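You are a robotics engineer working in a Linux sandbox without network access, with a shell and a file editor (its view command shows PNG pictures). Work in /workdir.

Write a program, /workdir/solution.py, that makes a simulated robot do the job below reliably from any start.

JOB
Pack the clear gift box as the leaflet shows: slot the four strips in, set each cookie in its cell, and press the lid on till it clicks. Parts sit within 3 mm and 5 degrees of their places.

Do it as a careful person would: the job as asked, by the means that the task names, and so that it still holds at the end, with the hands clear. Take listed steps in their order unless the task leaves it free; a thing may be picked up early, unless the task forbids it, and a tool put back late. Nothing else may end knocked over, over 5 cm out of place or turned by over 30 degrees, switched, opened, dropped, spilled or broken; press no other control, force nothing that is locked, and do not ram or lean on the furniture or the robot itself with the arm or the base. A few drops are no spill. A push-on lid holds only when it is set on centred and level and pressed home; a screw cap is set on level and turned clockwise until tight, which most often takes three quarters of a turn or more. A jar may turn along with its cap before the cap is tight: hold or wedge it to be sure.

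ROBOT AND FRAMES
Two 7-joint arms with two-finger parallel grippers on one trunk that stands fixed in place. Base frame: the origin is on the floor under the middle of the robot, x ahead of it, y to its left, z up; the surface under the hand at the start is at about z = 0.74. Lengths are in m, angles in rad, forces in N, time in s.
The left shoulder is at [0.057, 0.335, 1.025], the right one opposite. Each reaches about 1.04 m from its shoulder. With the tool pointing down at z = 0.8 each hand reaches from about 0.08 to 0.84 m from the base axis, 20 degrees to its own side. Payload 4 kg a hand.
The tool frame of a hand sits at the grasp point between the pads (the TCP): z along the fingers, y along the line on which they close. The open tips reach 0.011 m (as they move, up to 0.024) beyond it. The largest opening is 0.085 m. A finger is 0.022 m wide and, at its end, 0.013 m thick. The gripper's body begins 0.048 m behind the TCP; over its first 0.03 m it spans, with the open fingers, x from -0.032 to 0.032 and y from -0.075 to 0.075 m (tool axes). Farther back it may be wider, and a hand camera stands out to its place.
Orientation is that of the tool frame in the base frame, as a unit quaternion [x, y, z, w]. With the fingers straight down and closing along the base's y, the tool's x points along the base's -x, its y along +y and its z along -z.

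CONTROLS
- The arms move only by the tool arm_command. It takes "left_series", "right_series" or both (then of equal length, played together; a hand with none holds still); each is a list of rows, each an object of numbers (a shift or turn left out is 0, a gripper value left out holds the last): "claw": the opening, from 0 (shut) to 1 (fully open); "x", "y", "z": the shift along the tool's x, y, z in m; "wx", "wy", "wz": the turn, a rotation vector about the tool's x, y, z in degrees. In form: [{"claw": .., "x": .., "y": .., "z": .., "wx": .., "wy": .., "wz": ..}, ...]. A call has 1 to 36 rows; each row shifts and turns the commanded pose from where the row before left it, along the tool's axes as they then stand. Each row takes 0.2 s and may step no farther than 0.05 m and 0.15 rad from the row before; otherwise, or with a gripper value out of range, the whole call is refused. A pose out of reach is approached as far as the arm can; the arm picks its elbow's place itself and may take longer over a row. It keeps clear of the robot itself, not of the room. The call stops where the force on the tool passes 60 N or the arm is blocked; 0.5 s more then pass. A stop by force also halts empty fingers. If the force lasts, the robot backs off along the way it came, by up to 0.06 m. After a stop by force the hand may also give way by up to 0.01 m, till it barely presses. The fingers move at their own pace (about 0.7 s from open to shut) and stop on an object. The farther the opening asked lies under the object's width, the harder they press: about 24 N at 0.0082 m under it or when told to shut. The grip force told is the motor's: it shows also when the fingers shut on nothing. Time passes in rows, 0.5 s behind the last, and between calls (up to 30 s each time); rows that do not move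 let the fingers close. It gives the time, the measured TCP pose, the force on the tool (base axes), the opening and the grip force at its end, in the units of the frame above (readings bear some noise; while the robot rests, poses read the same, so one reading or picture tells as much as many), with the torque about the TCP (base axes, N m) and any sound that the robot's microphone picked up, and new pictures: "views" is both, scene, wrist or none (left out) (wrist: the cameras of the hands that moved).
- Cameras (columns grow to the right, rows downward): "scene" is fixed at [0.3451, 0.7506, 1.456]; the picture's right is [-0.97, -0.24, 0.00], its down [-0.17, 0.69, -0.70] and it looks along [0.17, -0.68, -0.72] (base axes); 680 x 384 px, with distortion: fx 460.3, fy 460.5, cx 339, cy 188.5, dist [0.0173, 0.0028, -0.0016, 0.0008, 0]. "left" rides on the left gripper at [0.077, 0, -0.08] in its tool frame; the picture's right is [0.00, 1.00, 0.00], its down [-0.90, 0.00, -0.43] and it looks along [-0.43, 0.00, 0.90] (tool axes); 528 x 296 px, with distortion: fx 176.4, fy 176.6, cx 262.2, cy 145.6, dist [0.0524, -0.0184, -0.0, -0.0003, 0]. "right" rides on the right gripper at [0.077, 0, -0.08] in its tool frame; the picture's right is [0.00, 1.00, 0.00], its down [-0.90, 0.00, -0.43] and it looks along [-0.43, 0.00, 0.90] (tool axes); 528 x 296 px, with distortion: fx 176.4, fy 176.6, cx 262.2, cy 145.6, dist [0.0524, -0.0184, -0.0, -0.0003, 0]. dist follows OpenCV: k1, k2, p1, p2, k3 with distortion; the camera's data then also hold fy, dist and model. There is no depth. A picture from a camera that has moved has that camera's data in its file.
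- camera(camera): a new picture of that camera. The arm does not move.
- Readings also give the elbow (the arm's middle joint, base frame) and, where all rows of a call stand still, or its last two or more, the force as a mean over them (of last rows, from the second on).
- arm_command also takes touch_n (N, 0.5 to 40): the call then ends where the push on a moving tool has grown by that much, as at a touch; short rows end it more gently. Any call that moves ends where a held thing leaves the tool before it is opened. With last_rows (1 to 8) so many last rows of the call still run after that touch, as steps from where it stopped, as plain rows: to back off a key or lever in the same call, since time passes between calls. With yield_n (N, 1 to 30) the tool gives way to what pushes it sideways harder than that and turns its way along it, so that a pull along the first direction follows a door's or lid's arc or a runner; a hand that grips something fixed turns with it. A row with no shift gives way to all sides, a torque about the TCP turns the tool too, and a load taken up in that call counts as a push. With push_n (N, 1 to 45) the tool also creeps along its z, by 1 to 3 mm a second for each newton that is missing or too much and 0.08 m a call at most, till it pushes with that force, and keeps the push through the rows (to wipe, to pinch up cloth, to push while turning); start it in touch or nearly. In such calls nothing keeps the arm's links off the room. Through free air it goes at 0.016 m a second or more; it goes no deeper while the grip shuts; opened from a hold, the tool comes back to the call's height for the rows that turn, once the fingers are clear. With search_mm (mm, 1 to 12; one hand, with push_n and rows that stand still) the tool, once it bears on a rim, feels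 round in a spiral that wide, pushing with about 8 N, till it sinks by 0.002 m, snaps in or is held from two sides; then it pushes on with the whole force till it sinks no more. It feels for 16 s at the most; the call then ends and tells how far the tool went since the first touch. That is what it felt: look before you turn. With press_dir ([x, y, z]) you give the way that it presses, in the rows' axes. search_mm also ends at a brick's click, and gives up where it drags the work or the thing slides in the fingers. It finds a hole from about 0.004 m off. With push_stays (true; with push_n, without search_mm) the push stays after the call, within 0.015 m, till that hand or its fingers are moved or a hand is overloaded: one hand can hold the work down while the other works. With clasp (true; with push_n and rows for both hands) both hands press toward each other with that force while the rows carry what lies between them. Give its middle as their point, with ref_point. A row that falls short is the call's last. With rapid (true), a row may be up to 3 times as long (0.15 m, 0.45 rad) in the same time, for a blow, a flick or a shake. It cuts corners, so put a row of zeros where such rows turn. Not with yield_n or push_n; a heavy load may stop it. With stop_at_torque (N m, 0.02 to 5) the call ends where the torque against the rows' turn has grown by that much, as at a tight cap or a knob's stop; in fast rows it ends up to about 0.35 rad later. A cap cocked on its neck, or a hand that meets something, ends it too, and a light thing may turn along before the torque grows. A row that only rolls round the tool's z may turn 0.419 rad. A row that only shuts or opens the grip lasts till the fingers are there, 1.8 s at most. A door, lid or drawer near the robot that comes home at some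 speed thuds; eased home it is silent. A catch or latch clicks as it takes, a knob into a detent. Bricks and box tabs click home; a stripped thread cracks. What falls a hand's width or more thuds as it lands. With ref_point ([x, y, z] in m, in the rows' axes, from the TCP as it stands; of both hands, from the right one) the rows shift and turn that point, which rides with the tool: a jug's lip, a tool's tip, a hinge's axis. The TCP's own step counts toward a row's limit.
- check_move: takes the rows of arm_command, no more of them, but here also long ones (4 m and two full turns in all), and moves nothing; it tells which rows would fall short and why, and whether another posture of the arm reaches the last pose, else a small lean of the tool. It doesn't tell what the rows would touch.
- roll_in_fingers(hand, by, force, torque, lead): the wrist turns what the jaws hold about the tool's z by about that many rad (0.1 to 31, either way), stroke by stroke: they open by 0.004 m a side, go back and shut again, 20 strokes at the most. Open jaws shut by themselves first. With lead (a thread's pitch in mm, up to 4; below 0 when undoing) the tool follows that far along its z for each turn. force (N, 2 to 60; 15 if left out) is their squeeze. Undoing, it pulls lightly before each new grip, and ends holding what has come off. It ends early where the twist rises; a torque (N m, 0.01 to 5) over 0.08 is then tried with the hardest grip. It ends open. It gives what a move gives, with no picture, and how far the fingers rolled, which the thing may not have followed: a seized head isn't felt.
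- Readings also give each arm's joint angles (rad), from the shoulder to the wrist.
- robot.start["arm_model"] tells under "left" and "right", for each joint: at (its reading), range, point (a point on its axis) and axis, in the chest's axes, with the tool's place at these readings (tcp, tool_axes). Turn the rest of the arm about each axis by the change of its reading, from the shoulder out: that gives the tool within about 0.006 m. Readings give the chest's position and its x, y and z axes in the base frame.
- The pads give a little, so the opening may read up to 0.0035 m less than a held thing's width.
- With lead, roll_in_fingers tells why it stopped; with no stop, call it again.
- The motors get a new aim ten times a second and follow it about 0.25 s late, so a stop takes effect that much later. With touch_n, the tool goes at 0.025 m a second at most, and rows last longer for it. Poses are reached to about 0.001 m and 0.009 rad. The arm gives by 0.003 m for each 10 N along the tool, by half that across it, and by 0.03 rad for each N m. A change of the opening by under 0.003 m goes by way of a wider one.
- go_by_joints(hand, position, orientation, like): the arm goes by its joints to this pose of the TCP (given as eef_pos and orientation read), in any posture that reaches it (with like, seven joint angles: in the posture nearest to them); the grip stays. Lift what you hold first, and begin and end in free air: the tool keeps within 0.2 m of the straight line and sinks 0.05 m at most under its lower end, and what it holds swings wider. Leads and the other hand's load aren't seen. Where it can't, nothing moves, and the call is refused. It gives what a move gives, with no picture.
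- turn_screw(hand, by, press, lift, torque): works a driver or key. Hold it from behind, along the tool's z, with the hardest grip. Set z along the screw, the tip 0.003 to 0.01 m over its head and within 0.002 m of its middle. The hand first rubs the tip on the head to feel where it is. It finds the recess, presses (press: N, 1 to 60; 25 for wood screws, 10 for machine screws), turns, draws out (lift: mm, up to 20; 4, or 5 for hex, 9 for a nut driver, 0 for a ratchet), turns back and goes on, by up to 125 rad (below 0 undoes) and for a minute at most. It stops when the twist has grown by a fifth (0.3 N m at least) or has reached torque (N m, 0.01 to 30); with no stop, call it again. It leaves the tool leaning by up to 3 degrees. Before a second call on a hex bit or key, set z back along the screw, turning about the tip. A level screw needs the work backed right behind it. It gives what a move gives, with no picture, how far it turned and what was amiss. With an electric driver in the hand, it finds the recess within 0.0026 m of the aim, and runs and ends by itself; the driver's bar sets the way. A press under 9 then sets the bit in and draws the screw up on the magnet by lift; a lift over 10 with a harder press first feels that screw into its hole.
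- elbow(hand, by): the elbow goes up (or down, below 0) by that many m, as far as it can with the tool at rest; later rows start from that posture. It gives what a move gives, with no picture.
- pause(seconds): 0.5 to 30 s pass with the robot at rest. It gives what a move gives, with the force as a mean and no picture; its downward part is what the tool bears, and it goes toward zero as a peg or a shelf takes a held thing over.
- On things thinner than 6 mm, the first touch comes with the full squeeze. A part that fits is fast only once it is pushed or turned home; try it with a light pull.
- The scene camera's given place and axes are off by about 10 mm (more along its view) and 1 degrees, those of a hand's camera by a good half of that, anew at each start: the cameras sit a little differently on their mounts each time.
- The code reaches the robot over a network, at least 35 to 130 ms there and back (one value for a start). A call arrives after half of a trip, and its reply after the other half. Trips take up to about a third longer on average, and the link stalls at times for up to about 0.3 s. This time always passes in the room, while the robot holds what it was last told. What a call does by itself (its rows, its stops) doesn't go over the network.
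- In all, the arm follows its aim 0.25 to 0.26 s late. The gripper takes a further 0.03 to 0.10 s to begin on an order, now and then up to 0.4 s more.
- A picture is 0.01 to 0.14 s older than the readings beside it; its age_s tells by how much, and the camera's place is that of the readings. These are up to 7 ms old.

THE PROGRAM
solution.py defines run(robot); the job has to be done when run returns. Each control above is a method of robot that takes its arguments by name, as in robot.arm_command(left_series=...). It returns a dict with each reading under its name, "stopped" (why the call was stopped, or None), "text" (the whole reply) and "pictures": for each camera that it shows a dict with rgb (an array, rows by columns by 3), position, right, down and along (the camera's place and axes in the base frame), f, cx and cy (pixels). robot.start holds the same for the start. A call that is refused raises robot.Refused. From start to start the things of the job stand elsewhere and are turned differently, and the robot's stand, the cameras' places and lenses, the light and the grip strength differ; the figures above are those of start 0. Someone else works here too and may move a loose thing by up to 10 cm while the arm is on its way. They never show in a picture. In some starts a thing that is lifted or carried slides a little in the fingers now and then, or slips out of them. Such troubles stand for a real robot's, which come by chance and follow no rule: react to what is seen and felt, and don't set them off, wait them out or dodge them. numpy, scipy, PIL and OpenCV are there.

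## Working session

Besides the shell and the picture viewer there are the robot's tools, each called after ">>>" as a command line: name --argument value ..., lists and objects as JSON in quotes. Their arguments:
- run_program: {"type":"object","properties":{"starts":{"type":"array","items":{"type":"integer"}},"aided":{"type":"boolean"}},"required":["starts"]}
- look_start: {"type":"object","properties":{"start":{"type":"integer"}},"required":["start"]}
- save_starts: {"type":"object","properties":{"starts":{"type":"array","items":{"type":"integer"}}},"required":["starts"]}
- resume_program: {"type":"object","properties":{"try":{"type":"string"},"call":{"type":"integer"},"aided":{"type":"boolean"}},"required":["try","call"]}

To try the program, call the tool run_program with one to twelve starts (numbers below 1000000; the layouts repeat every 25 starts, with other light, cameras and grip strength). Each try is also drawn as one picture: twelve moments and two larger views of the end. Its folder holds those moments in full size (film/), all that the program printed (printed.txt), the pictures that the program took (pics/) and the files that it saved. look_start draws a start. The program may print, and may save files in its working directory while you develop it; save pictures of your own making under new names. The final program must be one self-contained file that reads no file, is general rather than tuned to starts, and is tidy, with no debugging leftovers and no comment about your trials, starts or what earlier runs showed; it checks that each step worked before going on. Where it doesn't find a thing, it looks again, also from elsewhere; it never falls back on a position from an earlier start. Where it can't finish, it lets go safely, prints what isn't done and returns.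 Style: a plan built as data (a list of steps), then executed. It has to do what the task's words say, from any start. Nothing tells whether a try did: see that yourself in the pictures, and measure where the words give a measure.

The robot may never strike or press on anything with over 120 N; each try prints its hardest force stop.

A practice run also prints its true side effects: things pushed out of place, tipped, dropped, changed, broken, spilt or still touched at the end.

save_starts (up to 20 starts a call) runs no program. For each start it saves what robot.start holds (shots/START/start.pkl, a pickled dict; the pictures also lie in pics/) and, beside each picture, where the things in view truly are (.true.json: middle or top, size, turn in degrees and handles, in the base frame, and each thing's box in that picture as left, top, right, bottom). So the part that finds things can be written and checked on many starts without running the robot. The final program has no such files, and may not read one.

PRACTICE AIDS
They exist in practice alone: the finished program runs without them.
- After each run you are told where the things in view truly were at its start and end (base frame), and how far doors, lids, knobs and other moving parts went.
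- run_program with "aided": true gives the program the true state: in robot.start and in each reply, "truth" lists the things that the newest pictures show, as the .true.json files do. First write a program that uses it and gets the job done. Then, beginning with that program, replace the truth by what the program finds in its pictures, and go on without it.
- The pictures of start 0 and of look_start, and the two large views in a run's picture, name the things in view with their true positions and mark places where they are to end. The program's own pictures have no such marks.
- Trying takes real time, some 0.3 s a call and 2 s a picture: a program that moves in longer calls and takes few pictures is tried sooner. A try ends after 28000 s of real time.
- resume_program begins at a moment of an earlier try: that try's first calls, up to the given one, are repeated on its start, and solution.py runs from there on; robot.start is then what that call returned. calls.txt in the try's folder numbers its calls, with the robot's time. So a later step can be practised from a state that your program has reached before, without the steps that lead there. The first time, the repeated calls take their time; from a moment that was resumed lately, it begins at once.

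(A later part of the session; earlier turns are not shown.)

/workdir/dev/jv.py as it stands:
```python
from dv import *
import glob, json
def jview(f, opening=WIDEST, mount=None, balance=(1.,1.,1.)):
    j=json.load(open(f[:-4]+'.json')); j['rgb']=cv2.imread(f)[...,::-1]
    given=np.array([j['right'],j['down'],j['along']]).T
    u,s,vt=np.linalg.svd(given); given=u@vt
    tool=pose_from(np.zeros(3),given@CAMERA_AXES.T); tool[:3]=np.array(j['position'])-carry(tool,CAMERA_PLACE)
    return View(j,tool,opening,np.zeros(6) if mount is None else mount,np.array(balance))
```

>>> run_program --starts '[548,549,550,551,552,553,554,555,556,557,558,559]'

```text
start 548: the program ran to its end; ended at 639 s after 282 calls; force stops 0; side effects: none; picture: runs/063_start548/film.png
truly, at the start (base frame, m): 
truly, at the end (base frame, m): 
The box is packed and shut.

start 549: the program ran to its end; ended at 683 s after 307 calls; force stops 0; side effects: none; picture: runs/063_start549/film.png
truly, at the start (base frame, m): 
truly, at the end (base frame, m): clear gift box middle [0.449, 0.021, 0.758], turned -99.0 degrees; red divider strip middle [0.423, 0.025, 0.756], turned -99.0 degrees; red divider strip middle [0.475, 0.017, 0.756], turned -99.0 degrees; red divider strip middle [0.453, 0.047, 0.756], turned 171.0 degrees; red divider strip middle [0.445, -0.005, 0.756], turned 171.0 degrees; white sugar cookie middle [0.449, 0.021, 0.757], turned 135.0 degrees; yellow pineapple cookie middle [0.44, -0.032, 0.757], turned -86.0 degrees; yellow pineapple cookie middle [0.396, 0.03, 0.757], turned 162.0 degrees; yellow pineapple cookie middle [0.458, 0.072, 0.757], turned -159.0 degrees; yellow pineapple cookie middle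 [0.501, 0.013, 0.757], turned 94.0 degrees; brown cocoa cookie middle [0.387, -0.024, 0.757], turned 75.0 degrees; brown cocoa cookie middle [0.493, -0.04, 0.757], turned -98.0 degrees; brown cocoa cookie middle [0.405, 0.082, 0.757], turned 86.0 degrees; brown cocoa cookie middle [0.509, 0.065, 0.757], turned -24.0 degrees; clear square lid middle [0.449, 0.021, 0.787], turned -99.0 degrees; yellow fluted disc middle [0.447, -0.467, 0.761], turned -90.0 degrees
measure the right camera on the box: the views of the box disagree
The box is packed and shut.

start 550: the program ran to its end; ended at 609 s after 276 calls; force stops 0; side effects: none; picture: runs/063_start550/film.png
truly, at the start (base frame, m): clear gift box middle [0.453, 0.119, 0.758], turned -87.0 degrees; red divider strip middle [0.632, 0.225, 0.76], turned -72.0 degrees; red divider strip middle [0.664, 0.235, 0.76], turned -72.0 degrees; red divider strip middle [0.695, 0.245, 0.76], turned -72.0 degrees; red divider strip middle [0.727, 0.255, 0.76], turned -72.0 degrees; white sugar cookie middle [0.371, -0.147, 0.753], turned -7.0 degrees; yellow pineapple cookie middle [0.556, -0.184, 0.753], turned 94.0 degrees; yellow pineapple cookie middle [0.568, -0.008, 0.757], turned -157.0 degrees; yellow pineapple cookie middle [0.686, 0.075, 0.753], turned -41.0 degrees; yellow pineapple cookie middle [0.622, 0.092, 0.753], turned 75.0 degrees; brown cocoa cookie middle [0.447, -0.039, 0.757], turned 90.0 degrees; brown cocoa cookie middle [0.435, -0.188, 0.753], turned -86.0 degrees; brown cocoa cookie middle [0.692, -0.021, 0.757], turned 144.0 degrees; brown cocoa cookie middle [0.78, -0.119, 0.753], turned -171.0 degrees; clear square lid middle [0.495, 0.342, 0.76], turned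 2.0 degrees; long cookie tray middle [0.558, -0.057, 0.744], turned -90.0 degrees
truly, at the end (base frame, m): clear gift box middle [0.452, 0.118, 0.758], turned -87.0 degrees; red divider strip middle [0.426, 0.116, 0.756], turned -87.0 degrees; red divider strip middle [0.479, 0.119, 0.756], turned -86.0 degrees; red divider strip middle [0.45, 0.144, 0.756], turned 3.0 degrees; red divider strip middle [0.454, 0.091, 0.756], turned 4.0 degrees; white sugar cookie middle [0.453, 0.119, 0.757], turned -4.0 degrees; yellow pineapple cookie middle [0.45, 0.17, 0.757], turned 179.0 degrees; yellow pineapple cookie middle [0.505, 0.121, 0.757], turned -162.0 degrees; yellow pineapple cookie middle [0.399, 0.115, 0.757], turned -40.0 degrees; yellow pineapple cookie middle [0.455, 0.065, 0.757], turned 125.0 degrees; brown cocoa cookie middle [0.508, 0.069, 0.757], turned 91.0 degrees; brown cocoa cookie middle [0.403, 0.062, 0.757], turned -88.0 degrees; brown cocoa cookie middle [0.502, 0.174, 0.757], turned 150.0 degrees; brown cocoa cookie middle [0.396, 0.169, 0.757], turned -174.0 degrees; clear square lid middle [0.452, 0.118, 0.787], turned 3.0 degrees; green dotted ring middle [0.447, -0.453, 0.765], turned -90.0 degrees
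The box is packed and shut.

start 551: the program ran to its end; ended at 642 s after 297 calls; force stops 0; side effects: none; picture: runs/063_start551/film.png
truly, at the start (base frame, m): clear gift box middle [0.358, -0.011, 0.758], turned -90.0 degrees; red divider strip middle [0.521, 0.102, 0.76], turned -76.0 degrees; red divider strip middle [0.553, 0.11, 0.76], turned -76.0 degrees; red divider strip middle [0.585, 0.118, 0.76], turned -76.0 degrees; red divider strip middle [0.617, 0.127, 0.76], turned -76.0 degrees; white sugar cookie middle [0.499, -0.011, 0.753], turned 19.0 degrees; yellow pineapple cookie middle [0.565, -0.187, 0.757], turned -25.0 degrees; yellow pineapple cookie middle [0.381, -0.21, 0.757], turned 165.0 degrees; yellow pineapple cookie middle [0.329, -0.327, 0.753], turned -138.0 degrees; yellow pineapple cookie middle [0.452, -0.181, 0.757], turned -130.0 degrees; brown cocoa cookie middle [0.264, -0.259, 0.753], turned 110.0 degrees; brown cocoa cookie middle [0.725, -0.28, 0.753], turned -175.0 degrees; brown cocoa cookie middle [0.512, -0.331, 0.753], turned 151.0 degrees; brown cocoa cookie middle [0.636, -0.327, 0.753], turned -167.0 degrees; clear square lid middle [0.361, 0.188, 0.76], turned -96.0 degrees; wooden strip rack middle [0.569, 0.114, 0.749], turned -76.0 degrees
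truly, at the end (base frame, m): clear gift box middle [0.358, -0.012, 0.758], turned -90.0 degrees; red divider strip middle [0.332, -0.012, 0.756], turned -91.0 degrees; red divider strip middle [0.385, -0.013, 0.756], turned -91.0 degrees; red divider strip middle [0.358, 0.014, 0.756], turned 0.0 degrees; red divider strip middle [0.358, -0.039, 0.756], turned 0.0 degrees; white sugar cookie middle [0.358, -0.012, 0.757], turned 10.0 degrees; yellow pineapple cookie middle [0.358, -0.066, 0.757], turned 107.0 degrees; yellow pineapple cookie middle [0.411, -0.013, 0.757], turned -145.0 degrees; yellow pineapple cookie middle [0.304, -0.012, 0.757], turned -164.0 degrees; yellow pineapple cookie middle [0.358, 0.041, 0.757], turned -151.0 degrees; brown cocoa cookie middle [0.412, 0.04, 0.757], turned 111.0 degrees; brown cocoa cookie middle [0.41, -0.067, 0.757], turned -179.0 degrees; brown cocoa cookie middle [0.305, 0.041, 0.757], turned 150.0 degrees; brown cocoa cookie middle [0.304, -0.066, 0.757], turned -171.0 degrees; clear square lid middle [0.358, -0.012, 0.787], turned -90.0 degrees; yellow fluted disc middle [0.347, -0.431, 0.761], turned -90.0 degrees
set a yellow cookie in cell (0, 1): the yellow cookie is no longer where it was seen
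The box is packed and shut.

start 552: the program ran to its end; ended at 605 s after 271 calls; force stops 0; side effects: none; picture: runs/063_start552/film.png
truly, at the start (base frame, m): clear gift box middle [0.426, 0.082, 0.758], turned -98.0 degrees; red divider strip middle [0.557, 0.163, 0.76], turned -98.0 degrees; red divider strip middle [0.59, 0.158, 0.76], turned -98.0 degrees; red divider strip middle [0.623, 0.154, 0.76], turned -98.0 degrees; red divider strip middle [0.655, 0.15, 0.76], turned -98.0 degrees; white sugar cookie middle [0.494, -0.134, 0.757], turned -116.0 degrees; yellow pineapple cookie middle [0.553, 0.038, 0.753], turned -177.0 degrees; yellow pineapple cookie middle [0.372, -0.233, 0.753], turned 81.0 degrees; yellow pineapple cookie middle [0.768, -0.18, 0.753], turned -115.0 degrees; yellow pineapple cookie middle [0.549, -0.234, 0.753], turned -146.0 degrees; brown cocoa cookie middle [0.368, -0.091, 0.757], turned 46.0 degrees; brown cocoa cookie middle [0.415, -0.153, 0.757], turned 81.0 degrees; brown cocoa cookie middle [0.635, -0.249, 0.753], turned -65.0 degrees; brown cocoa cookie middle [0.651, 0.015, 0.753], turned -39.0 degrees; clear square lid middle [0.419, 0.302, 0.76], turned 5.0 degrees; blue grooved ring middle [0.483, -0.331, 0.765], turned -90.0 degrees
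truly, at the end (base frame, m): clear gift box middle [0.429, 0.082, 0.758], turned -98.0 degrees; red divider strip middle [0.403, 0.086, 0.756], turned -98.0 degrees; red divider strip middle [0.455, 0.079, 0.756], turned -98.0 degrees; red divider strip middle [0.433, 0.108, 0.756], turned -8.0 degrees; red divider strip middle [0.425, 0.056, 0.756], turned -8.0 degrees; white sugar cookie middle [0.429, 0.082, 0.757], turned -120.0 degrees; yellow pineapple cookie middle [0.436, 0.135, 0.757], turned 75.0 degrees; yellow pineapple cookie middle [0.481, 0.075, 0.757], turned 131.0 degrees; yellow pineapple cookie middle [0.423, 0.03, 0.757], turned -110.0 degrees; yellow pineapple cookie middle [0.376, 0.09, 0.757], turned -99.0 degrees; brown cocoa cookie middle [0.474, 0.021, 0.757], turned 51.0 degrees; brown cocoa cookie middle [0.384, 0.143, 0.757], turned 75.0 degrees; brown cocoa cookie middle [0.489, 0.127, 0.757], turned -59.0 degrees; brown cocoa cookie middle [0.367, 0.036, 0.757], turned -44.0 degrees; clear square lid middle [0.429, 0.082, 0.787], turned -8.0 degrees; green dotted ring middle [0.397, -0.503, 0.765], turned -90.0 degrees
The box is packed and shut.

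start 553: the program ran to its end; ended at 868 s after 395 calls; force stops 0; side effects: none; picture: runs/063_start553/film.png
truly, at the start (base frame, m): 
truly, at the end (base frame, m): clear gift box middle [0.532, 0.08, 0.758], turned -100.0 degrees; red divider strip middle [0.506, 0.085, 0.756], turned -100.0 degrees; red divider strip middle [0.559, 0.076, 0.756], turned -100.0 degrees; red divider strip middle [0.537, 0.106, 0.756], turned -10.0 degrees; red divider strip middle [0.528, 0.054, 0.756], turned -10.0 degrees; white sugar cookie middle [0.532, 0.081, 0.757], turned 173.0 degrees; yellow pineapple cookie middle [0.542, 0.132, 0.757], turned 12.0 degrees; yellow pineapple cookie middle [0.522, 0.028, 0.757], turned -69.0 degrees; yellow pineapple cookie middle [0.584, 0.071, 0.757], turned 167.0 degrees; yellow pineapple cookie middle [0.48, 0.089, 0.757], turned 29.0 degrees; brown cocoa cookie middle [0.489, 0.14, 0.757], turned 107.0 degrees; brown cocoa cookie middle [0.575, 0.018, 0.757], turned -159.0 degrees; brown cocoa cookie middle [0.47, 0.036, 0.757], turned 76.0 degrees; brown cocoa cookie middle [0.594, 0.123, 0.757], turned 16.0 degrees; clear square lid middle [0.532, 0.08, 0.787], turned -10.0 degrees; green dotted ring middle [0.497, -0.503, 0.765], turned -90.0 degrees
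slot in the far strip, notches up: the strip does not go into its grooves
set a brown cookie in cell (-1, 1): the brown cookie is no longer where it was seen
The box is packed and shut.

start 554: the program ran to its end; ended at 710 s after 329 calls; force stops 0; side effects: none; picture: runs/063_start554/film.png
truly, at the start (base frame, m): clear gift box middle [0.373, 0.056, 0.758], turned -113.0 degrees; red divider strip middle [0.528, 0.182, 0.76], turned -108.0 degrees; red divider strip middle [0.56, 0.172, 0.76], turned -108.0 degrees; red divider strip middle [0.591, 0.162, 0.76], turned -108.0 degrees; red divider strip middle [0.623, 0.152, 0.76], turned -108.0 degrees; white sugar cookie middle [0.262, -0.09, 0.753], turned -108.0 degrees; yellow pineapple cookie middle [0.548, -0.202, 0.757], turned 31.0 degrees; yellow pineapple cookie middle [0.462, -0.18, 0.757], turned 98.0 degrees; yellow pineapple cookie middle [0.725, -0.189, 0.753], turned 96.0 degrees; yellow pineapple cookie middle [0.577, 0.019, 0.753], turned 135.0 degrees; brown cocoa cookie middle [0.395, -0.122, 0.757], turned 66.0 degrees; brown cocoa cookie middle [0.346, -0.273, 0.753], turned 109.0 degrees; brown cocoa cookie middle [0.65, -0.012, 0.753], turned 125.0 degrees; brown cocoa cookie middle [0.437, -0.272, 0.753], turned -68.0 degrees; clear square lid middle [0.38, 0.274, 0.76], turned 175.0 degrees; wooden strip rack middle [0.575, 0.167, 0.749], turned -108.0 degrees
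truly, at the end (base frame, m): clear gift box middle [0.374, 0.054, 0.758], turned -113.0 degrees; red divider strip middle [0.349, 0.064, 0.756], turned -113.0 degrees; red divider strip middle [0.398, 0.044, 0.756], turned -113.0 degrees; red divider strip middle [0.383, 0.079, 0.756], turned -23.0 degrees; red divider strip middle [0.363, 0.03, 0.756], turned -23.0 degrees; white sugar cookie middle [0.373, 0.054, 0.757], turned -111.0 degrees; yellow pineapple cookie middle [0.324, 0.076, 0.757], turned 75.0 degrees; yellow pineapple cookie middle [0.422, 0.034, 0.757], turned 128.0 degrees; yellow pineapple cookie middle [0.353, 0.006, 0.757], turned 86.0 degrees; yellow pineapple cookie middle [0.394, 0.103, 0.757], turned 131.0 degrees; brown cocoa cookie middle [0.402, -0.015, 0.757], turned 69.0 degrees; brown cocoa cookie middle [0.344, 0.124, 0.757], turned 114.0 degrees; brown cocoa cookie middle [0.305, 0.025, 0.757], turned 127.0 degrees; brown cocoa cookie middle [0.443, 0.082, 0.757], turned -66.0 degrees; clear square lid middle [0.374, 0.054, 0.787], turned 157.0 degrees; yellow fluted disc middle [0.347, -0.467, 0.761], turned -90.0 degrees
set a brown cookie in cell (-1, 1): the brown cookie is no longer where it was seen
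press the lid on: the lid rests on the rim
The box is packed and shut.

start 555: the program ran to its end; ended at 591 s after 273 calls; force stops 0; side effects: none; picture: runs/063_start555/film.png
truly, at the start (base frame, m): 
truly, at the end (base frame, m): clear gift box middle [0.356, 0.075, 0.758], turned -92.0 degrees; red divider strip middle [0.33, 0.076, 0.756], turned -92.0 degrees; red divider strip middle [0.383, 0.074, 0.756], turned -92.0 degrees; red divider strip middle [0.357, 0.102, 0.756], turned 178.0 degrees; red divider strip middle [0.356, 0.049, 0.756], turned 178.0 degrees; white sugar cookie middle [0.356, 0.075, 0.757], turned 147.0 degrees; yellow pineapple cookie middle [0.409, 0.073, 0.757], turned 105.0 degrees; yellow pineapple cookie middle [0.358, 0.129, 0.757], turned -151.0 degrees; yellow pineapple cookie middle [0.303, 0.078, 0.757], turned -23.0 degrees; yellow pineapple cookie middle [0.355, 0.022, 0.757], turned 57.0 degrees; brown cocoa cookie middle [0.304, 0.13, 0.757], turned 101.0 degrees; brown cocoa cookie middle [0.411, 0.128, 0.757], turned -145.0 degrees; brown cocoa cookie middle [0.407, 0.02, 0.757], turned 5.0 degrees; brown cocoa cookie middle [0.302, 0.024, 0.757], turned 110.0 degrees; clear square lid middle [0.356, 0.075, 0.787], turned -92.0 degrees; green dotted ring middle [0.347, -0.503, 0.765], turned -90.0 degrees
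The box is packed and shut.

start 556: the program ran to its end; ended at 644 s after 292 calls; force stops 0; side effects: none; picture: runs/063_start556/film.png
truly, at the start (base frame, m): 
truly, at the end (base frame, m): clear gift box middle [0.407, 0.022, 0.758], turned -93.0 degrees; red divider strip middle [0.381, 0.023, 0.756], turned -93.0 degrees; red divider strip middle [0.434, 0.02, 0.756], turned -93.0 degrees; red divider strip middle [0.408, 0.048, 0.756], turned 177.0 degrees; red divider strip middle [0.406, -0.005, 0.756], turned 177.0 degrees; white sugar cookie middle [0.407, 0.022, 0.757], turned 44.0 degrees; yellow pineapple cookie middle [0.353, 0.025, 0.757], turned -121.0 degrees; yellow pineapple cookie middle [0.46, 0.019, 0.757], turned 82.0 degrees; yellow pineapple cookie middle [0.404, -0.032, 0.757], turned -76.0 degrees; yellow pineapple cookie middle [0.409, 0.074, 0.757], turned 32.0 degrees; brown cocoa cookie middle [0.357, 0.078, 0.757], turned 86.0 degrees; brown cocoa cookie middle [0.463, 0.072, 0.757], turned -6.0 degrees; brown cocoa cookie middle [0.457, -0.035, 0.757], turned -120.0 degrees; brown cocoa cookie middle [0.35, -0.029, 0.757], turned -9.0 degrees; clear square lid middle [0.407, 0.022, 0.787], turned -93.0 degrees; yellow fluted disc middle [0.397, -0.467, 0.761], turned -90.0 degrees
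The box is packed and shut.

start 557: the program ran to its end; ended at 693 s after 312 calls; force stops 0; side effects: none; picture: runs/063_start557/film.png
truly, at the start (base frame, m): clear gift box middle [0.482, 0.073, 0.758], turned -4.0 degrees; red divider strip middle [0.616, 0.188, 0.76], turned -92.0 degrees; red divider strip middle [0.649, 0.187, 0.76], turned -92.0 degrees; red divider strip middle [0.682, 0.185, 0.76], turned -92.0 degrees; red divider strip middle [0.715, 0.184, 0.76], turned -92.0 degrees; white sugar cookie middle [0.66, -0.305, 0.753], turned -69.0 degrees; yellow pineapple cookie middle [0.395, -0.257, 0.753], turned 90.0 degrees; yellow pineapple cookie middle [0.61, -0.023, 0.753], turned 151.0 degrees; yellow pineapple cookie middle [0.416, -0.111, 0.757], turned 172.0 degrees; yellow pineapple cookie middle [0.707, -0.045, 0.753], turned -79.0 degrees; brown cocoa cookie middle [0.531, -0.296, 0.753], turned 105.0 degrees; brown cocoa cookie middle [0.464, -0.303, 0.753], turned -178.0 degrees; brown cocoa cookie middle [0.498, -0.127, 0.757], turned 121.0 degrees; brown cocoa cookie middle [0.762, -0.023, 0.753], turned 98.0 degrees; clear square lid middle [0.495, 0.29, 0.76], turned -90.0 degrees; wooden strip rack middle [0.665, 0.186, 0.749], turned -92.0 degrees
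truly, at the end (base frame, m): clear gift box middle [0.486, 0.071, 0.758], turned -4.0 degrees; red divider strip middle [0.46, 0.073, 0.756], turned -94.0 degrees; red divider strip middle [0.512, 0.07, 0.756], turned -94.0 degrees; red divider strip middle [0.487, 0.098, 0.756], turned -4.0 degrees; red divider strip middle [0.485, 0.045, 0.756], turned -4.0 degrees; white sugar cookie middle [0.486, 0.07, 0.757], turned -66.0 degrees; yellow pineapple cookie middle [0.539, 0.068, 0.757], turned 63.0 degrees; yellow pineapple cookie middle [0.432, 0.075, 0.757], turned 96.0 degrees; yellow pineapple cookie middle [0.49, 0.124, 0.757], turned -131.0 degrees; yellow pineapple cookie middle [0.481, 0.018, 0.757], turned -62.0 degrees; brown cocoa cookie middle [0.542, 0.121, 0.757], turned 99.0 degrees; brown cocoa cookie middle [0.437, 0.128, 0.757], turned -174.0 degrees; brown cocoa cookie middle [0.535, 0.015, 0.757], turned 126.0 degrees; brown cocoa cookie middle [0.429, 0.022, 0.757], turned 106.0 degrees; clear square lid middle [0.486, 0.071, 0.787], turned -94.0 degrees; yellow fluted disc middle [0.447, -0.467, 0.761], turned -90.0 degrees
The box is packed and shut.

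start 558: the program ran to its end; ended at 649 s after 291 calls; force stops 0; side effects: none; picture: runs/063_start558/film.png
truly, at the start (base frame, m): clear gift box middle [0.372, 0.076, 0.758], turned -98.0 degrees; red divider strip middle [0.55, 0.126, 0.76], turned -86.0 degrees; red divider strip middle [0.583, 0.129, 0.76], turned -86.0 degrees; red divider strip middle [0.616, 0.131, 0.76], turned -86.0 degrees; red divider strip middle [0.649, 0.133, 0.76], turned -86.0 degrees; white sugar cookie middle [0.522, -0.122, 0.757], turned -113.0 degrees; yellow pineapple cookie middle [0.439, -0.279, 0.753], turned 162.0 degrees; yellow pineapple cookie middle [0.35, -0.199, 0.757], turned -153.0 degrees; yellow pineapple cookie middle [0.607, -0.292, 0.753], turned -99.0 degrees; yellow pineapple cookie middle [0.677, -0.163, 0.753], turned 137.0 degrees; brown cocoa cookie middle [0.271, -0.208, 0.753], turned 107.0 degrees; brown cocoa cookie middle [0.524, -0.289, 0.753], turned 119.0 degrees; brown cocoa cookie middle [0.317, -0.276, 0.753], turned -6.0 degrees; brown cocoa cookie middle [0.519, -0.018, 0.753], turned 80.0 degrees; clear square lid middle [0.416, 0.31, 0.76], turned 10.0 degrees; blue grooved ring middle [0.433, -0.381, 0.765], turned -90.0 degrees
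truly, at the end (base frame, m): clear gift box middle [0.372, 0.076, 0.758], turned -98.0 degrees; red divider strip middle [0.346, 0.079, 0.756], turned -98.0 degrees; red divider strip middle [0.398, 0.072, 0.756], turned -98.0 degrees; red divider strip middle [0.375, 0.102, 0.756], turned -8.0 degrees; red divider strip middle [0.369, 0.05, 0.756], turned -8.0 degrees; white sugar cookie middle [0.373, 0.075, 0.757], turned -106.0 degrees; yellow pineapple cookie middle [0.381, 0.128, 0.757], turned 88.0 degrees; yellow pineapple cookie middle [0.425, 0.068, 0.757], turned -85.0 degrees; yellow pineapple cookie middle [0.319, 0.084, 0.757], turned -100.0 degrees; yellow pineapple cookie middle [0.365, 0.023, 0.757], turned 85.0 degrees; brown cocoa cookie middle [0.327, 0.136, 0.757], turned 99.0 degrees; brown cocoa cookie middle [0.418, 0.015, 0.757], turned 119.0 degrees; brown cocoa cookie middle [0.432, 0.121, 0.757], turned -8.0 degrees; brown cocoa cookie middle [0.312, 0.031, 0.757], turned 76.0 degrees; clear square lid middle [0.372, 0.076, 0.787], turned -8.0 degrees; yellow fluted disc middle [0.347, -0.467, 0.761], turned -90.0 degrees
The box is packed and shut.

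start 559: the program ran to its end; ended at 762 s after 341 calls; force stops 0; side effects: none; picture: runs/063_start559/film.png
truly, at the start (base frame, m): clear gift box middle [0.5, 0.151, 0.758], turned -98.0 degrees; red divider strip middle [0.661, 0.252, 0.76], turned -79.0 degrees; red divider strip middle [0.694, 0.258, 0.76], turned -79.0 degrees; red divider strip middle [0.726, 0.264, 0.76], turned -79.0 degrees; red divider strip middle [0.758, 0.27, 0.76], turned -79.0 degrees; white sugar cookie middle [0.629, -0.086, 0.757], turned 8.0 degrees; yellow pineapple cookie middle [0.58, -0.172, 0.753], turned -129.0 degrees; yellow pineapple cookie middle [0.684, -0.163, 0.753], turned -53.0 degrees; yellow pineapple cookie middle [0.62, -0.028, 0.757], turned -55.0 degrees; yellow pineapple cookie middle [0.768, -0.217, 0.753], turned -51.0 degrees; brown cocoa cookie middle [0.648, 0.098, 0.753], turned 8.0 degrees; brown cocoa cookie middle [0.456, -0.189, 0.753], turned 71.0 degrees; brown cocoa cookie middle [0.512, -0.066, 0.757], turned 174.0 degrees; brown cocoa cookie middle [0.747, 0.069, 0.753], turned -72.0 degrees; clear square lid middle [0.545, 0.442, 0.76], turned -91.0 degrees; yellow fluted disc middle [0.497, -0.281, 0.761], turned -90.0 degrees
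truly, at the end (base frame, m): clear gift box middle [0.502, 0.151, 0.758], turned -98.0 degrees; red divider strip middle [0.476, 0.154, 0.756], turned -98.0 degrees; red divider strip middle [0.528, 0.147, 0.756], turned -98.0 degrees; red divider strip middle [0.506, 0.177, 0.756], turned -8.0 degrees; red divider strip middle [0.498, 0.124, 0.756], turned -8.0 degrees; yellow pineapple cookie middle [0.45, 0.159, 0.757], turned -123.0 degrees; yellow pineapple cookie middle [0.554, 0.143, 0.757], turned -23.0 degrees; yellow pineapple cookie middle [0.509, 0.204, 0.757], turned -132.0 degrees; yellow pineapple cookie middle [0.494, 0.098, 0.757], turned 43.0 degrees; brown cocoa cookie middle [0.441, 0.106, 0.757], turned 12.0 degrees; brown cocoa cookie middle [0.548, 0.09, 0.757], turned 74.0 degrees; brown cocoa cookie middle [0.562, 0.197, 0.757], turned -179.0 degrees; brown cocoa cookie middle [0.459, 0.211, 0.757], turned -73.0 degrees; clear square lid middle [0.502, 0.151, 0.787], turned -98.0 degrees; long cookie tray middle [0.588, -0.04, 0.744], turned -94.0 degrees; green dotted ring middle [0.497, -0.453, 0.765], turned -90.0 degrees
press the lid on: the box has shifted
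press the lid on: the box has shifted
The box is packed and shut.
```

```bash
cd /workdir; ls; ls runs | tail -15; diff solution.py dev/final_v15.py && echo same; wc solution.py; cat dev/p522.py; ls runs/063_start559 runs/063_start559/pics
```

```text
dev
pics
runs
shots
solution.py
start0
062_start307
062_start308
062_start542
063_start548
063_start549
063_start550
063_start551
063_start552
063_start553
063_start554
063_start555
063_start556
063_start557
063_start558
063_start559
same
 1499  8589 69977 solution.py
from dv import *
from jv import jview
import glob
R='/workdir/runs/045_start522/pics/'
S=[slotted(t,s) for t in (QUARTER,0.0) for s in (1,-1)]
v=jview(R+'371_left.png'); fs=sorted(glob.glob(R+'*.png'))
for n in ('369_left','371_left'):
    v=jview(R+n+'.png'); box=spot_box(v,v.eye,15*DEG,S)
    if box is None: print(n,None); continue
    box=fit([v],[BOX,*S],box,[.01,.01,.01,.1,.02,.02])[0]
    print(n,'box',box[:3].round(4),round(box[3]/DEG,1))
    for kind,cell in CELLS:
        seat=compose(box,pose_of(*np.array(cell)*CELL)); c,a=fit_cookie(v,kind,seat)
        c=fit([v],[BOXED_COOKIES[kind]],c,[0.002,0.002,0,0,0,0],(3,2.5))[0]
        print('  ',kind,cell,'%.1f mm  %.2f'%(apart(c,seat)*1000,a))
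ims=[cv2.imread(R+n+'.png') for n in ('369_left','385_left')]
R2='/workdir/runs/045_start513/pics/'
print([f[-12:] for f in sorted(glob.glob(R2+'*.png'))][22:34])
f=sorted(glob.glob(R2+'*.png'))
g=[x for x in f if 60<int(x.split('/')[-1][:3])<80 and 'left' in x][:2]
cv2.imwrite('m1.png',np.vstack([np.hstack(ims),np.hstack([cv2.imread(x) for x in g])])); print(g)
runs/063_start559:
calls.txt
film
film.png
pics
printed.txt
solution.py

runs/063_start559/pics:
000_left.json
000_left.png
000_right.json
000_right.png
000_scene.json
000_scene.png
010_right.json
010_right.png
013_right.json
013_right.png
015_right.json
015_right.png
018_right.json
018_right.png
020_right.json
020_right.png
023_right.json
023_right.png
025_right.json
025_right.png
028_right.json
028_right.png
032_left.json
032_left.png
035_left.json
035_left.png
037_left.json
037_left.png
040_left.json
040_left.png
042_left.json
042_left.png
045_left.json
045_left.png
047_left.json
047_left.png
050_left.json
050_left.png
052_left.json
052_left.png
055_left.json
055_left.png
057_left.json
057_left.png
064_left.json
064_left.png
066_left.json
066_left.png
078_left.json
078_left.png
080_left.json
080_left.png
086_left.json
086_left.png
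089_left.json
089_left.png
100_left.json
100_left.png
102_left.json
102_left.png
108_left.json
108_left.png
111_left.json
111_left.png
122_left.json
122_left.png
124_left.json
124_left.png
130_left.json
130_left.png
132_left.json
132_left.png
144_right.json
144_right.png
146_right.json
146_right.png
149_right.json
149_right.png
151_right.json
151_right.png
153_right.json
153_right.png
156_right.json
156_right.png
161_right.json
161_right.png
167_right.json
167_right.png
169_right.json
169_right.png
171_right.json
171_right.png
177_right.json
177_right.png
182_right.json
182_right.png
184_right.json
184_right.png
187_right.json
187_right.png
192_right.json
192_right.png
198_right.json
198_right.png
200_right.json
200_right.png
202_right.json
202_right.png
208_right.json
208_right.png
213_right.json
213_right.png
215_right.json
215_right.png
217_right.json
217_right.png
223_right.json
223_right.png
228_right.json
228_right.png
235_right.json
235_right.png
238_left.json
238_left.png
240_left.json
240_left.png
246_left.json
246_left.png
251_left.json
251_left.png
253_left.json
253_left.png
256_left.json
256_left.png
261_left.json
261_left.png
266_left.json
266_left.png
268_left.json
268_left.png
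271_left.json
271_left.png
276_left.json
276_left.png
281_left.json
281_left.png
283_left.json
283_left.png
286_left.json
286_left.png
288_left.json
288_left.png
293_left.json
293_left.png
298_left.json
298_left.png
300_left.json
300_left.png
302_left.json
302_left.png
305_left.json
305_left.png
307_left.json
307_left.png
312_left.json
312_left.png
318_left.json
318_left.png
320_left.json
320_left.png
323_left.json
323_left.png
325_left.json
325_left.png
327_left.json
327_left.png
329_left.json
329_left.png
331_left.json
331_left.png
333_left.json
333_left.png
335_left.json
335_left.png
337_left.json
337_left.png
343_left.json
343_left.png
349_left.json
349_left.png
351_left.json
351_left.png
353_left.json
353_left.png
355_left.json
355_left.png
357_left.json
357_left.png
359_left.json
359_left.png
361_left.json
361_left.png
368_left.json
368_left.png
370_left.json
370_left.png
372_left.json
372_left.png
374_left.json
374_left.png
379_left.json
379_left.png
387_left.json
387_left.png
```

```bash
cd /workdir; sed -n 1,420p solution.py
```

```text
"""Pack the clear gift box: slot in four strips, set nine cookies, press on the lid.

A pose is [x, y, z, yaw, pitch, roll] in metres and radians.  For a hand, zero angles mean fingers
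straight down with the camera behind them (toward -x); positive pitch points the fingers forward.
"""
from dataclasses import dataclass
from itertools import cycle, product
from typing import Callable

import cv2
import numpy as np
from scipy.ndimage import map_coordinates
from scipy.optimize import least_squares
from scipy.spatial.transform import Rotation

MM = 0.001
DEG = np.pi / 180
QUARTER = np.pi / 2
TABLE = 0.74

# The robot.
TOOL_AXES = np.diag([-1.0, 1.0, -1.0])
CAMERA_PLACE = np.array([-77, 0, 80]) * MM
CAMERA_TILT = 25.5 * DEG
CAMERA_AXES = np.array([[0, np.cos(CAMERA_TILT), np.sin(CAMERA_TILT)],
                        [1, 0, 0],
                        [0, np.sin(CAMERA_TILT), -np.cos(CAMERA_TILT)]])
SHOULDER = np.array([0.06, 0.335, 1.025])
ARM_REACH = (0.255, 0.722)
WRIST_TO_TCP = 0.3095
WRIST_TURN = (5 * DEG, 285 * DEG)
POSTURE = [-0.4, 0.55, -0.7, 1.4, 0.35, 1.4, 1.1]
WIDEST = 85 * MM
TRAVEL = TABLE + 95 * MM
HOVER = TABLE + 66 * MM


class Setback(Exception):
    """A step did not come off and has to be begun afresh."""


# ---------------------------------------------------------------- poses

def pose_of(x=0.0, y=0.0, z=0.0, yaw=0.0, pitch=0.0, roll=0.0):
    return np.array([x, y, z, yaw, pitch, roll], float)


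def axes_of(pose):
    return Rotation.from_euler("ZYX", pose[3:6] * [1, -1, 1]).as_matrix()


def nearest_angle(angle, near, period=2 * np.pi):
    return angle + period * np.round((near - angle) / period)


def pose_from(place, axes, near_yaw=0.0):
    yaw, pitch, roll = Rotation.from_matrix(axes).as_euler("ZYX")
    return np.r_[place, nearest_angle(yaw, near_yaw), -pitch, roll]


def carry(pose, points):
    """Points given in a body's frame, in the frame in which its pose is given."""
    return pose[:3] + np.asarray(points) @ axes_of(pose).T


def local(pose, points):
    return (np.asarray(points) - pose[:3]) @ axes_of(pose)


def compose(first, second):
    return pose_from(carry(first, second[:3]), axes_of(first) @ axes_of(second), first[3] + second[3])


def inverse(pose):
    return pose_from(local(pose, np.zeros(3)), axes_of(pose).T, -pose[3])


def at_height(pose, z):
    return np.r_[pose[:2], z, pose[3:]]


def levelled(pose):
    return pose_of(*pose[:4])


def apart(first, second):
    return float(np.hypot(*(first[:2] - second[:2])))


def block(*spans):
    """The corners of a block from its spans in x, y and z."""
    return np.array(list(product(*spans)), float)


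def lathe(*profile):
    """The corners of a round body from its radii and heights in millimetres."""
    turns = np.linspace(0, 2 * np.pi, 36, endpoint=False)
    return np.array([(radius * np.cos(turn), radius * np.sin(turn), z) for radius, z in profile for turn in turns]) * MM


def fingertip(opening):
    """How far the fingertips reach beyond the TCP at an opening."""
    return np.sqrt((57 * MM) ** 2 - (opening / 2 - 6.5 * MM) ** 2) - 32.9 * MM


# ---------------------------------------------------------------- pictures

class View:
    """A picture of a hand's camera, and the geometry that ties it to the room."""

    def __init__(self, picture, tool, opening, mount, balance):
        self.rgb = cv2.GaussianBlur(np.float32(picture["rgb"] * balance), (0, 0), 0.6)
        self.focal = np.array([picture["f"], picture.get("fy", picture["f"])])
        self.middle = np.array([picture["cx"], picture["cy"]])
        self.distortion = np.array(picture.get("dist", np.zeros(5)))
        self.tool, self.opening = tool, opening
        self.remount(mount)
        self.clear = self.beside_fingers()

    def remount(self, mount):
        """Place the camera; mount is its shift and turn from the nominal seat on the hand."""
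        self.mount = mount
        self.eye = carry(self.tool, CAMERA_PLACE + mount[:3])
        self.axes = axes_of(self.tool) @ Rotation.from_rotvec(mount[3:]).as_matrix() @ CAMERA_AXES

    def slopes(self, points):
        seen = (points - self.eye) @ self.axes
        return seen[..., :2] / np.maximum(seen[..., 2:], 1e-3)

    def pixels(self, points):
        x, y = np.moveaxis(np.clip(self.slopes(points), -1.8, 1.8), -1, 0)
        k1, k2, p1, p2, k3 = self.distortion
        r2 = np.minimum(x * x + y * y, 3.3)
        gain = 1 + r2 * (k1 + r2 * (k2 + r2 * k3))
        bent = [x * gain + 2 * p1 * x * y + p2 * (r2 + 2 * x * x),
                y * gain + 2 * p2 * x * y + p1 * (r2 + 2 * y * y)]
        return np.stack(bent, -1) * self.focal + self.middle

    def beside_fingers(self):
        """A mask of the pixels that the hand's own fingers leave free."""
        mask = np.ones(self.rgb.shape[:2], np.float32)
        inner, tip = self.opening / 2, -fingertip(self.opening)
        parts = [((-12, 12), (0, 14), (0, 40)), ((-14, 14), (1, 19), (36, 62)), ((-13, 13), (10, 33), (45, 62)),
                 ((-18, 18), (1 - 0.4 * inner / MM, 24), (62, 85)), ((-11, 11), (24, 62), (63, 85))]
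        for part, side in product(parts, (1, -1)):
            corners = (block(*part) * MM + [0, inner, tip]) * [1, side, 1]
            hull = cv2.convexHull(np.int32(np.round(self.pixels(carry(self.tool, corners)))))
            cv2.fillConvexPoly(mask, hull, 0)
        mask[:2] = mask[-2:] = mask[:, :2] = mask[:, -2:] = 0
        return mask

    def colours(self, pixels):
        """The colours at pixels, and whether each lies in the free part of the picture."""
        where = [pixels[..., 1], pixels[..., 0]]
        rgb = [map_coordinates(self.rgb[..., k], where, order=1, mode="nearest") for k in range(3)]
        return np.stack(rgb, -1), map_coordinates(self.clear, where, order=0) > 0.5

    def chart(self, pose, half, step):
        """The picture laid on the x-y plane of a pose: colours, free mask and the grid's points."""
        ticks = np.arange(-round(half / step), round(half / step) + 1) * step
        x, y = np.meshgrid(ticks, ticks, indexing="ij")
        points = carry(pose, np.dstack([x, y, 0 * x]))
        pixels = np.float32(self.pixels(points))
        rgb = cv2.remap(self.rgb, pixels, None, cv2.INTER_LINEAR, borderMode=cv2.BORDER_REPLICATE)
        return rgb, cv2.remap(self.clear, pixels, None, cv2.INTER_NEAREST) > 0.5, points


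@dataclass
class Shape:
    """A convex thing: its corners, how its edge stands out, and which of its outline is usable."""
    corners: np.ndarray
    contrast: Callable
    usable: Callable = None


def outline(view, shape, pose):
    """Points of the body along its outline in a view, their pixels and outward normals."""
    slopes = view.slopes(carry(pose, shape.corners))
    ring = cv2.convexHull(np.float32(slopes), returnPoints=False).ravel()
    ring = np.r_[ring, ring[0]]
    run = np.r_[0, np.cumsum(np.linalg.norm(np.diff(slopes[ring], axis=0), axis=1))] * view.focal[0]
    stations = np.linspace(0, run[-1], int(np.clip(run[-1] / 2, 24, 400)), endpoint=False) + 0.5
    points, ahead = (np.stack([np.interp(at, run, axis) for axis in shape.corners[ring].T], -1)
                     for at in (stations, stations + 0.1))
    pixels = view.pixels(carry(pose, points))
    along = view.pixels(carry(pose, ahead)) - pixels
    normals = along[:, ::-1] * [1, -1] / (np.linalg.norm(along, axis=1, keepdims=True) + 1e-12)
    keep = view.colours(pixels)[1]
    if shape.usable:
        keep &= shape.usable(points, local(pose, view.eye))
    return points[keep], pixels[keep], normals[keep]


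def find_edges(view, shape, pose, reach):
    """Search up to reach pixels across the expected outline for the thing's edge."""
    points, pixels, normals = outline(view, shape, pose)
    steps = np.arange(-reach - 1, reach + 1.1, 0.25)
    colours, free = view.colours(pixels[:, None] + steps[:, None] * normals[:, None])
    strength = shape.contrast(colours[:, :-8], colours[:, 8:]) * (free[:, :-8] & free[:, 8:])
    steps, best = steps[4:-4], strength.argmax(1)
    peak = strength.max(1, keepdims=True)
    weights = np.maximum(strength - 0.6 * peak, 0) * (abs(steps - steps[best, None]) < 2) + 1e-12
    edges = pixels + (weights @ steps / weights.sum(1))[:, None] * normals
    found = (peak[:, 0] > 1) & (best > 0) & (best < len(steps) - 1)
    return points[found], edges[found], normals[found], len(points)


def fit(views, shapes, guess, spread, reaches=(8, 4, 2.5), swell=0.0):
    """Fit a pose to the edges of a thing's shapes; gives it and the share of their outline that agrees.

    spread says how far the pose may be from the guess, in the thing's own axes (0: not at all).
    With six more numbers in it, the views' camera mount is fitted as well.
    swell says by how many pixels the outline may be wider or narrower all round.
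    """
    spread = np.array(spread, float)
    loose, mount, pairs = spread > 0, views[0].mount, list(product(views, shapes))

    def pose_at(scaled):
        change = np.zeros(len(spread))
        change[loose] = scaled[1:] * spread[loose]
        if len(change) > 6:
            for view in views:
                view.remount(mount + change[6:])
        return compose(guess, change[:6])

    def misses(scaled):
        pose = pose_at(scaled)
        across = [((view.pixels(carry(pose, points)) - edges) * normals).sum(1)
                  for (view, _), (points, edges, normals, _) in zip(pairs, seen)]
        return np.concatenate(across) + swell * np.tanh(scaled[0])

    scaled = np.zeros(1 + loose.sum())
    for reach in reaches:
        seen = [find_edges(view, shape, pose_at(scaled), reach) for view, shape in pairs]
        scaled = least_squares(lambda s: np.r_[misses(s), 0.3 * s], scaled, f_scale=0.5,
                               loss="soft_l1" if reach > 4 else "cauchy").x
    expected = max(sum(item[3] for item in seen), 20)
    return pose_at(scaled), (abs(misses(scaled)) < 1).sum() / expected


# ---------------------------------------------------------------- hands

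def row_between(before, after):
    shift = local(before, after[:3]) @ TOOL_AXES
    turn = Rotation.from_matrix(axes_of(before).T @ axes_of(after)).as_rotvec() @ TOOL_AXES
    return dict(zip(("x", "y", "z", "wx", "wy", "wz"), np.r_[shift, turn / DEG].tolist()))


def subdivide(corners, step):
    """The poses along straight lines through some corners, a row apart."""
    poses = [corners[0]]
    for corner in corners[1:]:
        change = corner - poses[-1]
        count = max(np.linalg.norm(change[:3]) / step, np.hypot(change[3], np.hypot(*change[4:])) / 0.131, 1e-9)
        poses += list(np.linspace(poses[-1], corner, int(np.ceil(count)) + 1)[1:])
    return poses


@dataclass
class Load:
    """What a hand carries, its pose in the hand, and the hand's pose for setting it back."""
    name: str
    width: float
    held: np.ndarray
    source: np.ndarray


class Hand:
    """One arm: its readings, its moves and its camera."""

    def __init__(self, robot, name):
        self.robot, self.name = robot, name
        self.side = 1 if name == "left" else -1
        self.shoulder = SHOULDER * [1, self.side, 1]
        self.mount = np.zeros(6)
        self.balance = np.ones(3)
        self.level = 0.0
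        self.biases = []
        self.load = None
        self.cramped = False
        self.read(robot.start)
        self.aim = self.pose.copy()

    def read(self, reply):
        place = np.array(reply[self.name + "_eef_pos"]) - [0, 0, self.level]
        axes = Rotation.from_quat(reply[self.name + "_orientation"]).as_matrix() @ TOOL_AXES
        self.pose = pose_from(place, axes, self.bearing(place) + self.side * np.mean(WRIST_TURN))
        self.opening = reply[self.name + "_grip_width"]
        self.stopped = reply["stopped"]
        self.heard = reply.get("heard") or ""

    def bearing(self, place):
        return np.arctan2(*(place[:2] - self.shoulder[:2])[::-1])

    def turn(self, pose):
        """How far the wrist is turned from the end of its range toward the other end."""
        return self.side * (pose[3] - self.bearing(pose))

    def overreach(self, pose):
        """How much too far from the shoulder the wrist is at a pose; below 0, how much too near."""
        distance = np.linalg.norm(carry(pose, [0, 0, WRIST_TO_TCP]) - self.shoulder)
        return distance - np.clip(distance, *ARM_REACH)

    def reaches(self, pose):
        return not self.overreach(pose) and WRIST_TURN[0] <= self.turn(pose) <= WRIST_TURN[1]

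    def leaning(self, pose):
        """A pose with the hand leant over as far as the reach demands, up to ten degrees."""
        away = self.bearing(pose) - pose[3]
        for _ in range(50):
            pose = pose + np.sign(self.overreach(pose)) * 0.2 * DEG * pose_of(pitch=np.cos(away), roll=np.sin(away))
        return pose

    def within_reach(self, pose):
        """A pose shifted level, toward the shoulder or away from it, as far as the reach demands."""
        away = self.bearing(carry(pose, [0, 0, WRIST_TO_TCP]))
        while self.overreach(pose):
            pose = pose - np.sign(self.overreach(pose)) * MM * pose_of(np.cos(away), np.sin(away))
        return pose

    def yaws(self, place, yaw, period):
        """The yaws alike to one, by a period, that the wrist can take at a place; nearest first."""
        alike = nearest_angle(yaw, self.pose[3], period) + period * np.arange(-48, 49)
        turns = self.side * (alike - self.bearing(place))
        alike = alike[(turns >= WRIST_TURN[0]) & (turns <= WRIST_TURN[1])]
        return sorted(alike, key=lambda angle: abs(angle - self.pose[3]))

    def facing(self, pose):
        """The pose of a thing whose two ends are alike, turned as suits the wrist best."""
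        return compose(pose, pose_of(yaw=self.yaws(pose, pose[3], np.pi)[0] - pose[3]))

    def viewpoint(self, spot, height, yaw, pitch=0.0, roll=0.0):
        """The pose with the camera at a height over a spot, or as near to it as the reach allows."""
        pose = pose_of(*spot[:2], TABLE + height, yaw, pitch, roll)
        return self.within_reach(np.r_[carry(pose, -CAMERA_PLACE), pose[3:]])

    def command(self, rows, **options):
        self.read(self.robot.arm_command(**{self.name + "_series": rows}, **options))

    def move(self, *targets, opening=None, step=0.04, **options):
        """Go through poses in straight lines, easing out at the end; True unless the arm was stopped."""
        poses = subdivide([self.aim, *targets], step)
        poses[1:-1] = [self.within_reach(pose) if pose[2] > TRAVEL - 6 * MM else pose for pose in poses[1:-1]]
        poses = subdivide(poses, 1.2 * step)
        last = poses[-1] - poses[-2]
        tail = min(3 * MM / (np.linalg.norm(last[:3]) + 1e-9), 0.5)
        poses[-1:] = np.linspace(poses[-1] - tail * last, poses[-1], 7)
        rows = [row_between(before, after) for before, after in zip(poses, poses[1:])]
        if opening is not None:
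            rows[0]["claw"] = float(opening / WIDEST)
        for first in range(0, len(rows), 36):
            self.command(rows[first:first + 36], **options)
            if self.stopped:
                break
        self.follow(np.array(poses) if "push_n" not in options else self.pose[None])
        return not self.stopped

    def follow(self, path):
        """Keep track of the pose that the arm aims at, from which the next rows will count."""
        if self.stopped and "row's line" in self.stopped:
            path = np.linspace(path[:-1], path[1:], 30).reshape(-1, 6)
            self.aim = path[np.linalg.norm(path[:, :3] - self.pose[:3], axis=1).argmin()]
        elif self.stopped or np.linalg.norm((self.pose - path[-1])[:3]) > 8 * MM:
            self.aim = self.pose.copy()
        else:
            self.aim = path[-1] + (self.pose - path[-1]) * [0.4, 0.4, 0.4, 0.12, 0.12, 0.12]

    def go(self, *targets, **options):
        for way in (targets, targets[-1:]):
            if not self.move(*way, **options):
                raise Setback(f"the {self.name} arm was stopped: {self.stopped}")
            if np.linalg.norm((self.pose - targets[-1])[:3]) < 4 * MM:
                return
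        self.cramped = True
        raise Setback(f"the {self.name} arm fell short")

    def travel(self, target, **options):
        """Go to a pose by way of the height at which the fingers clear everything."""
        stops = [at_height(self.aim, TRAVEL)] if self.aim[2] < TRAVEL - 5 * MM else []
        stops += [at_height(target, TRAVEL)] if target[2] < TRAVEL - 5 * MM else []
        self.go(*map(self.leaning, stops), target, **options)

    def rise(self):
        if self.aim[2] < TRAVEL - 5 * MM:
            self.go(self.leaning(at_height(self.aim, TRAVEL)), step=0.02)

    def lower(self, pose, z, touch, step=1.5 * MM):
        """Go down over a pose to a height, stopping at a touch; gives how far above it the hand ends."""
        if not self.move(at_height(pose, z), step=step, touch_n=touch) and "row's line" not in self.stopped:
            raise Setback(f"the {self.name} arm was stopped: {self.stopped}")
        return self.pose[2] - z

    def grip(self, opening):
        self.command([{"claw": float(opening / WIDEST)}])

    def holds(self):
        return self.load is not None and abs(self.opening - self.load.width) < min(self.load.width / 2, 5 * MM)

    def check_load(self):
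        if not self.holds():
            raise Setback(f"the {self.load.name} is not between the fingers")

    def close_on(self, name, pose, width):
        self.grip(0)
        self.load = Load(name, width, compose(inverse(self.aim), pose), self.aim.copy())
        self.check_load()

    def take(self, name, pose, width, grasp):
        """Come down on a thing at a pose, close the fingers on it and lift it."""
        gap = self.lower(grasp, grasp[2], touch=3, step=4 * MM)
        if gap > 1.5 * MM:
            gap = self.lower(grasp, grasp[2], touch=3)
        if gap > 5 * MM:
            raise Setback(f"the fingers met something beside the {name}")
        self.close_on(name, pose, width)
        self.rise()

    def drag(self, top, way, opening, turn, **options):
        """Lay the fingertips on a thing's top and slide it along a way, with the hand at a turn to that way."""
        yaw = self.yaws(top, np.arctan2(way[1], way[0]) + turn, np.pi)[0]
```

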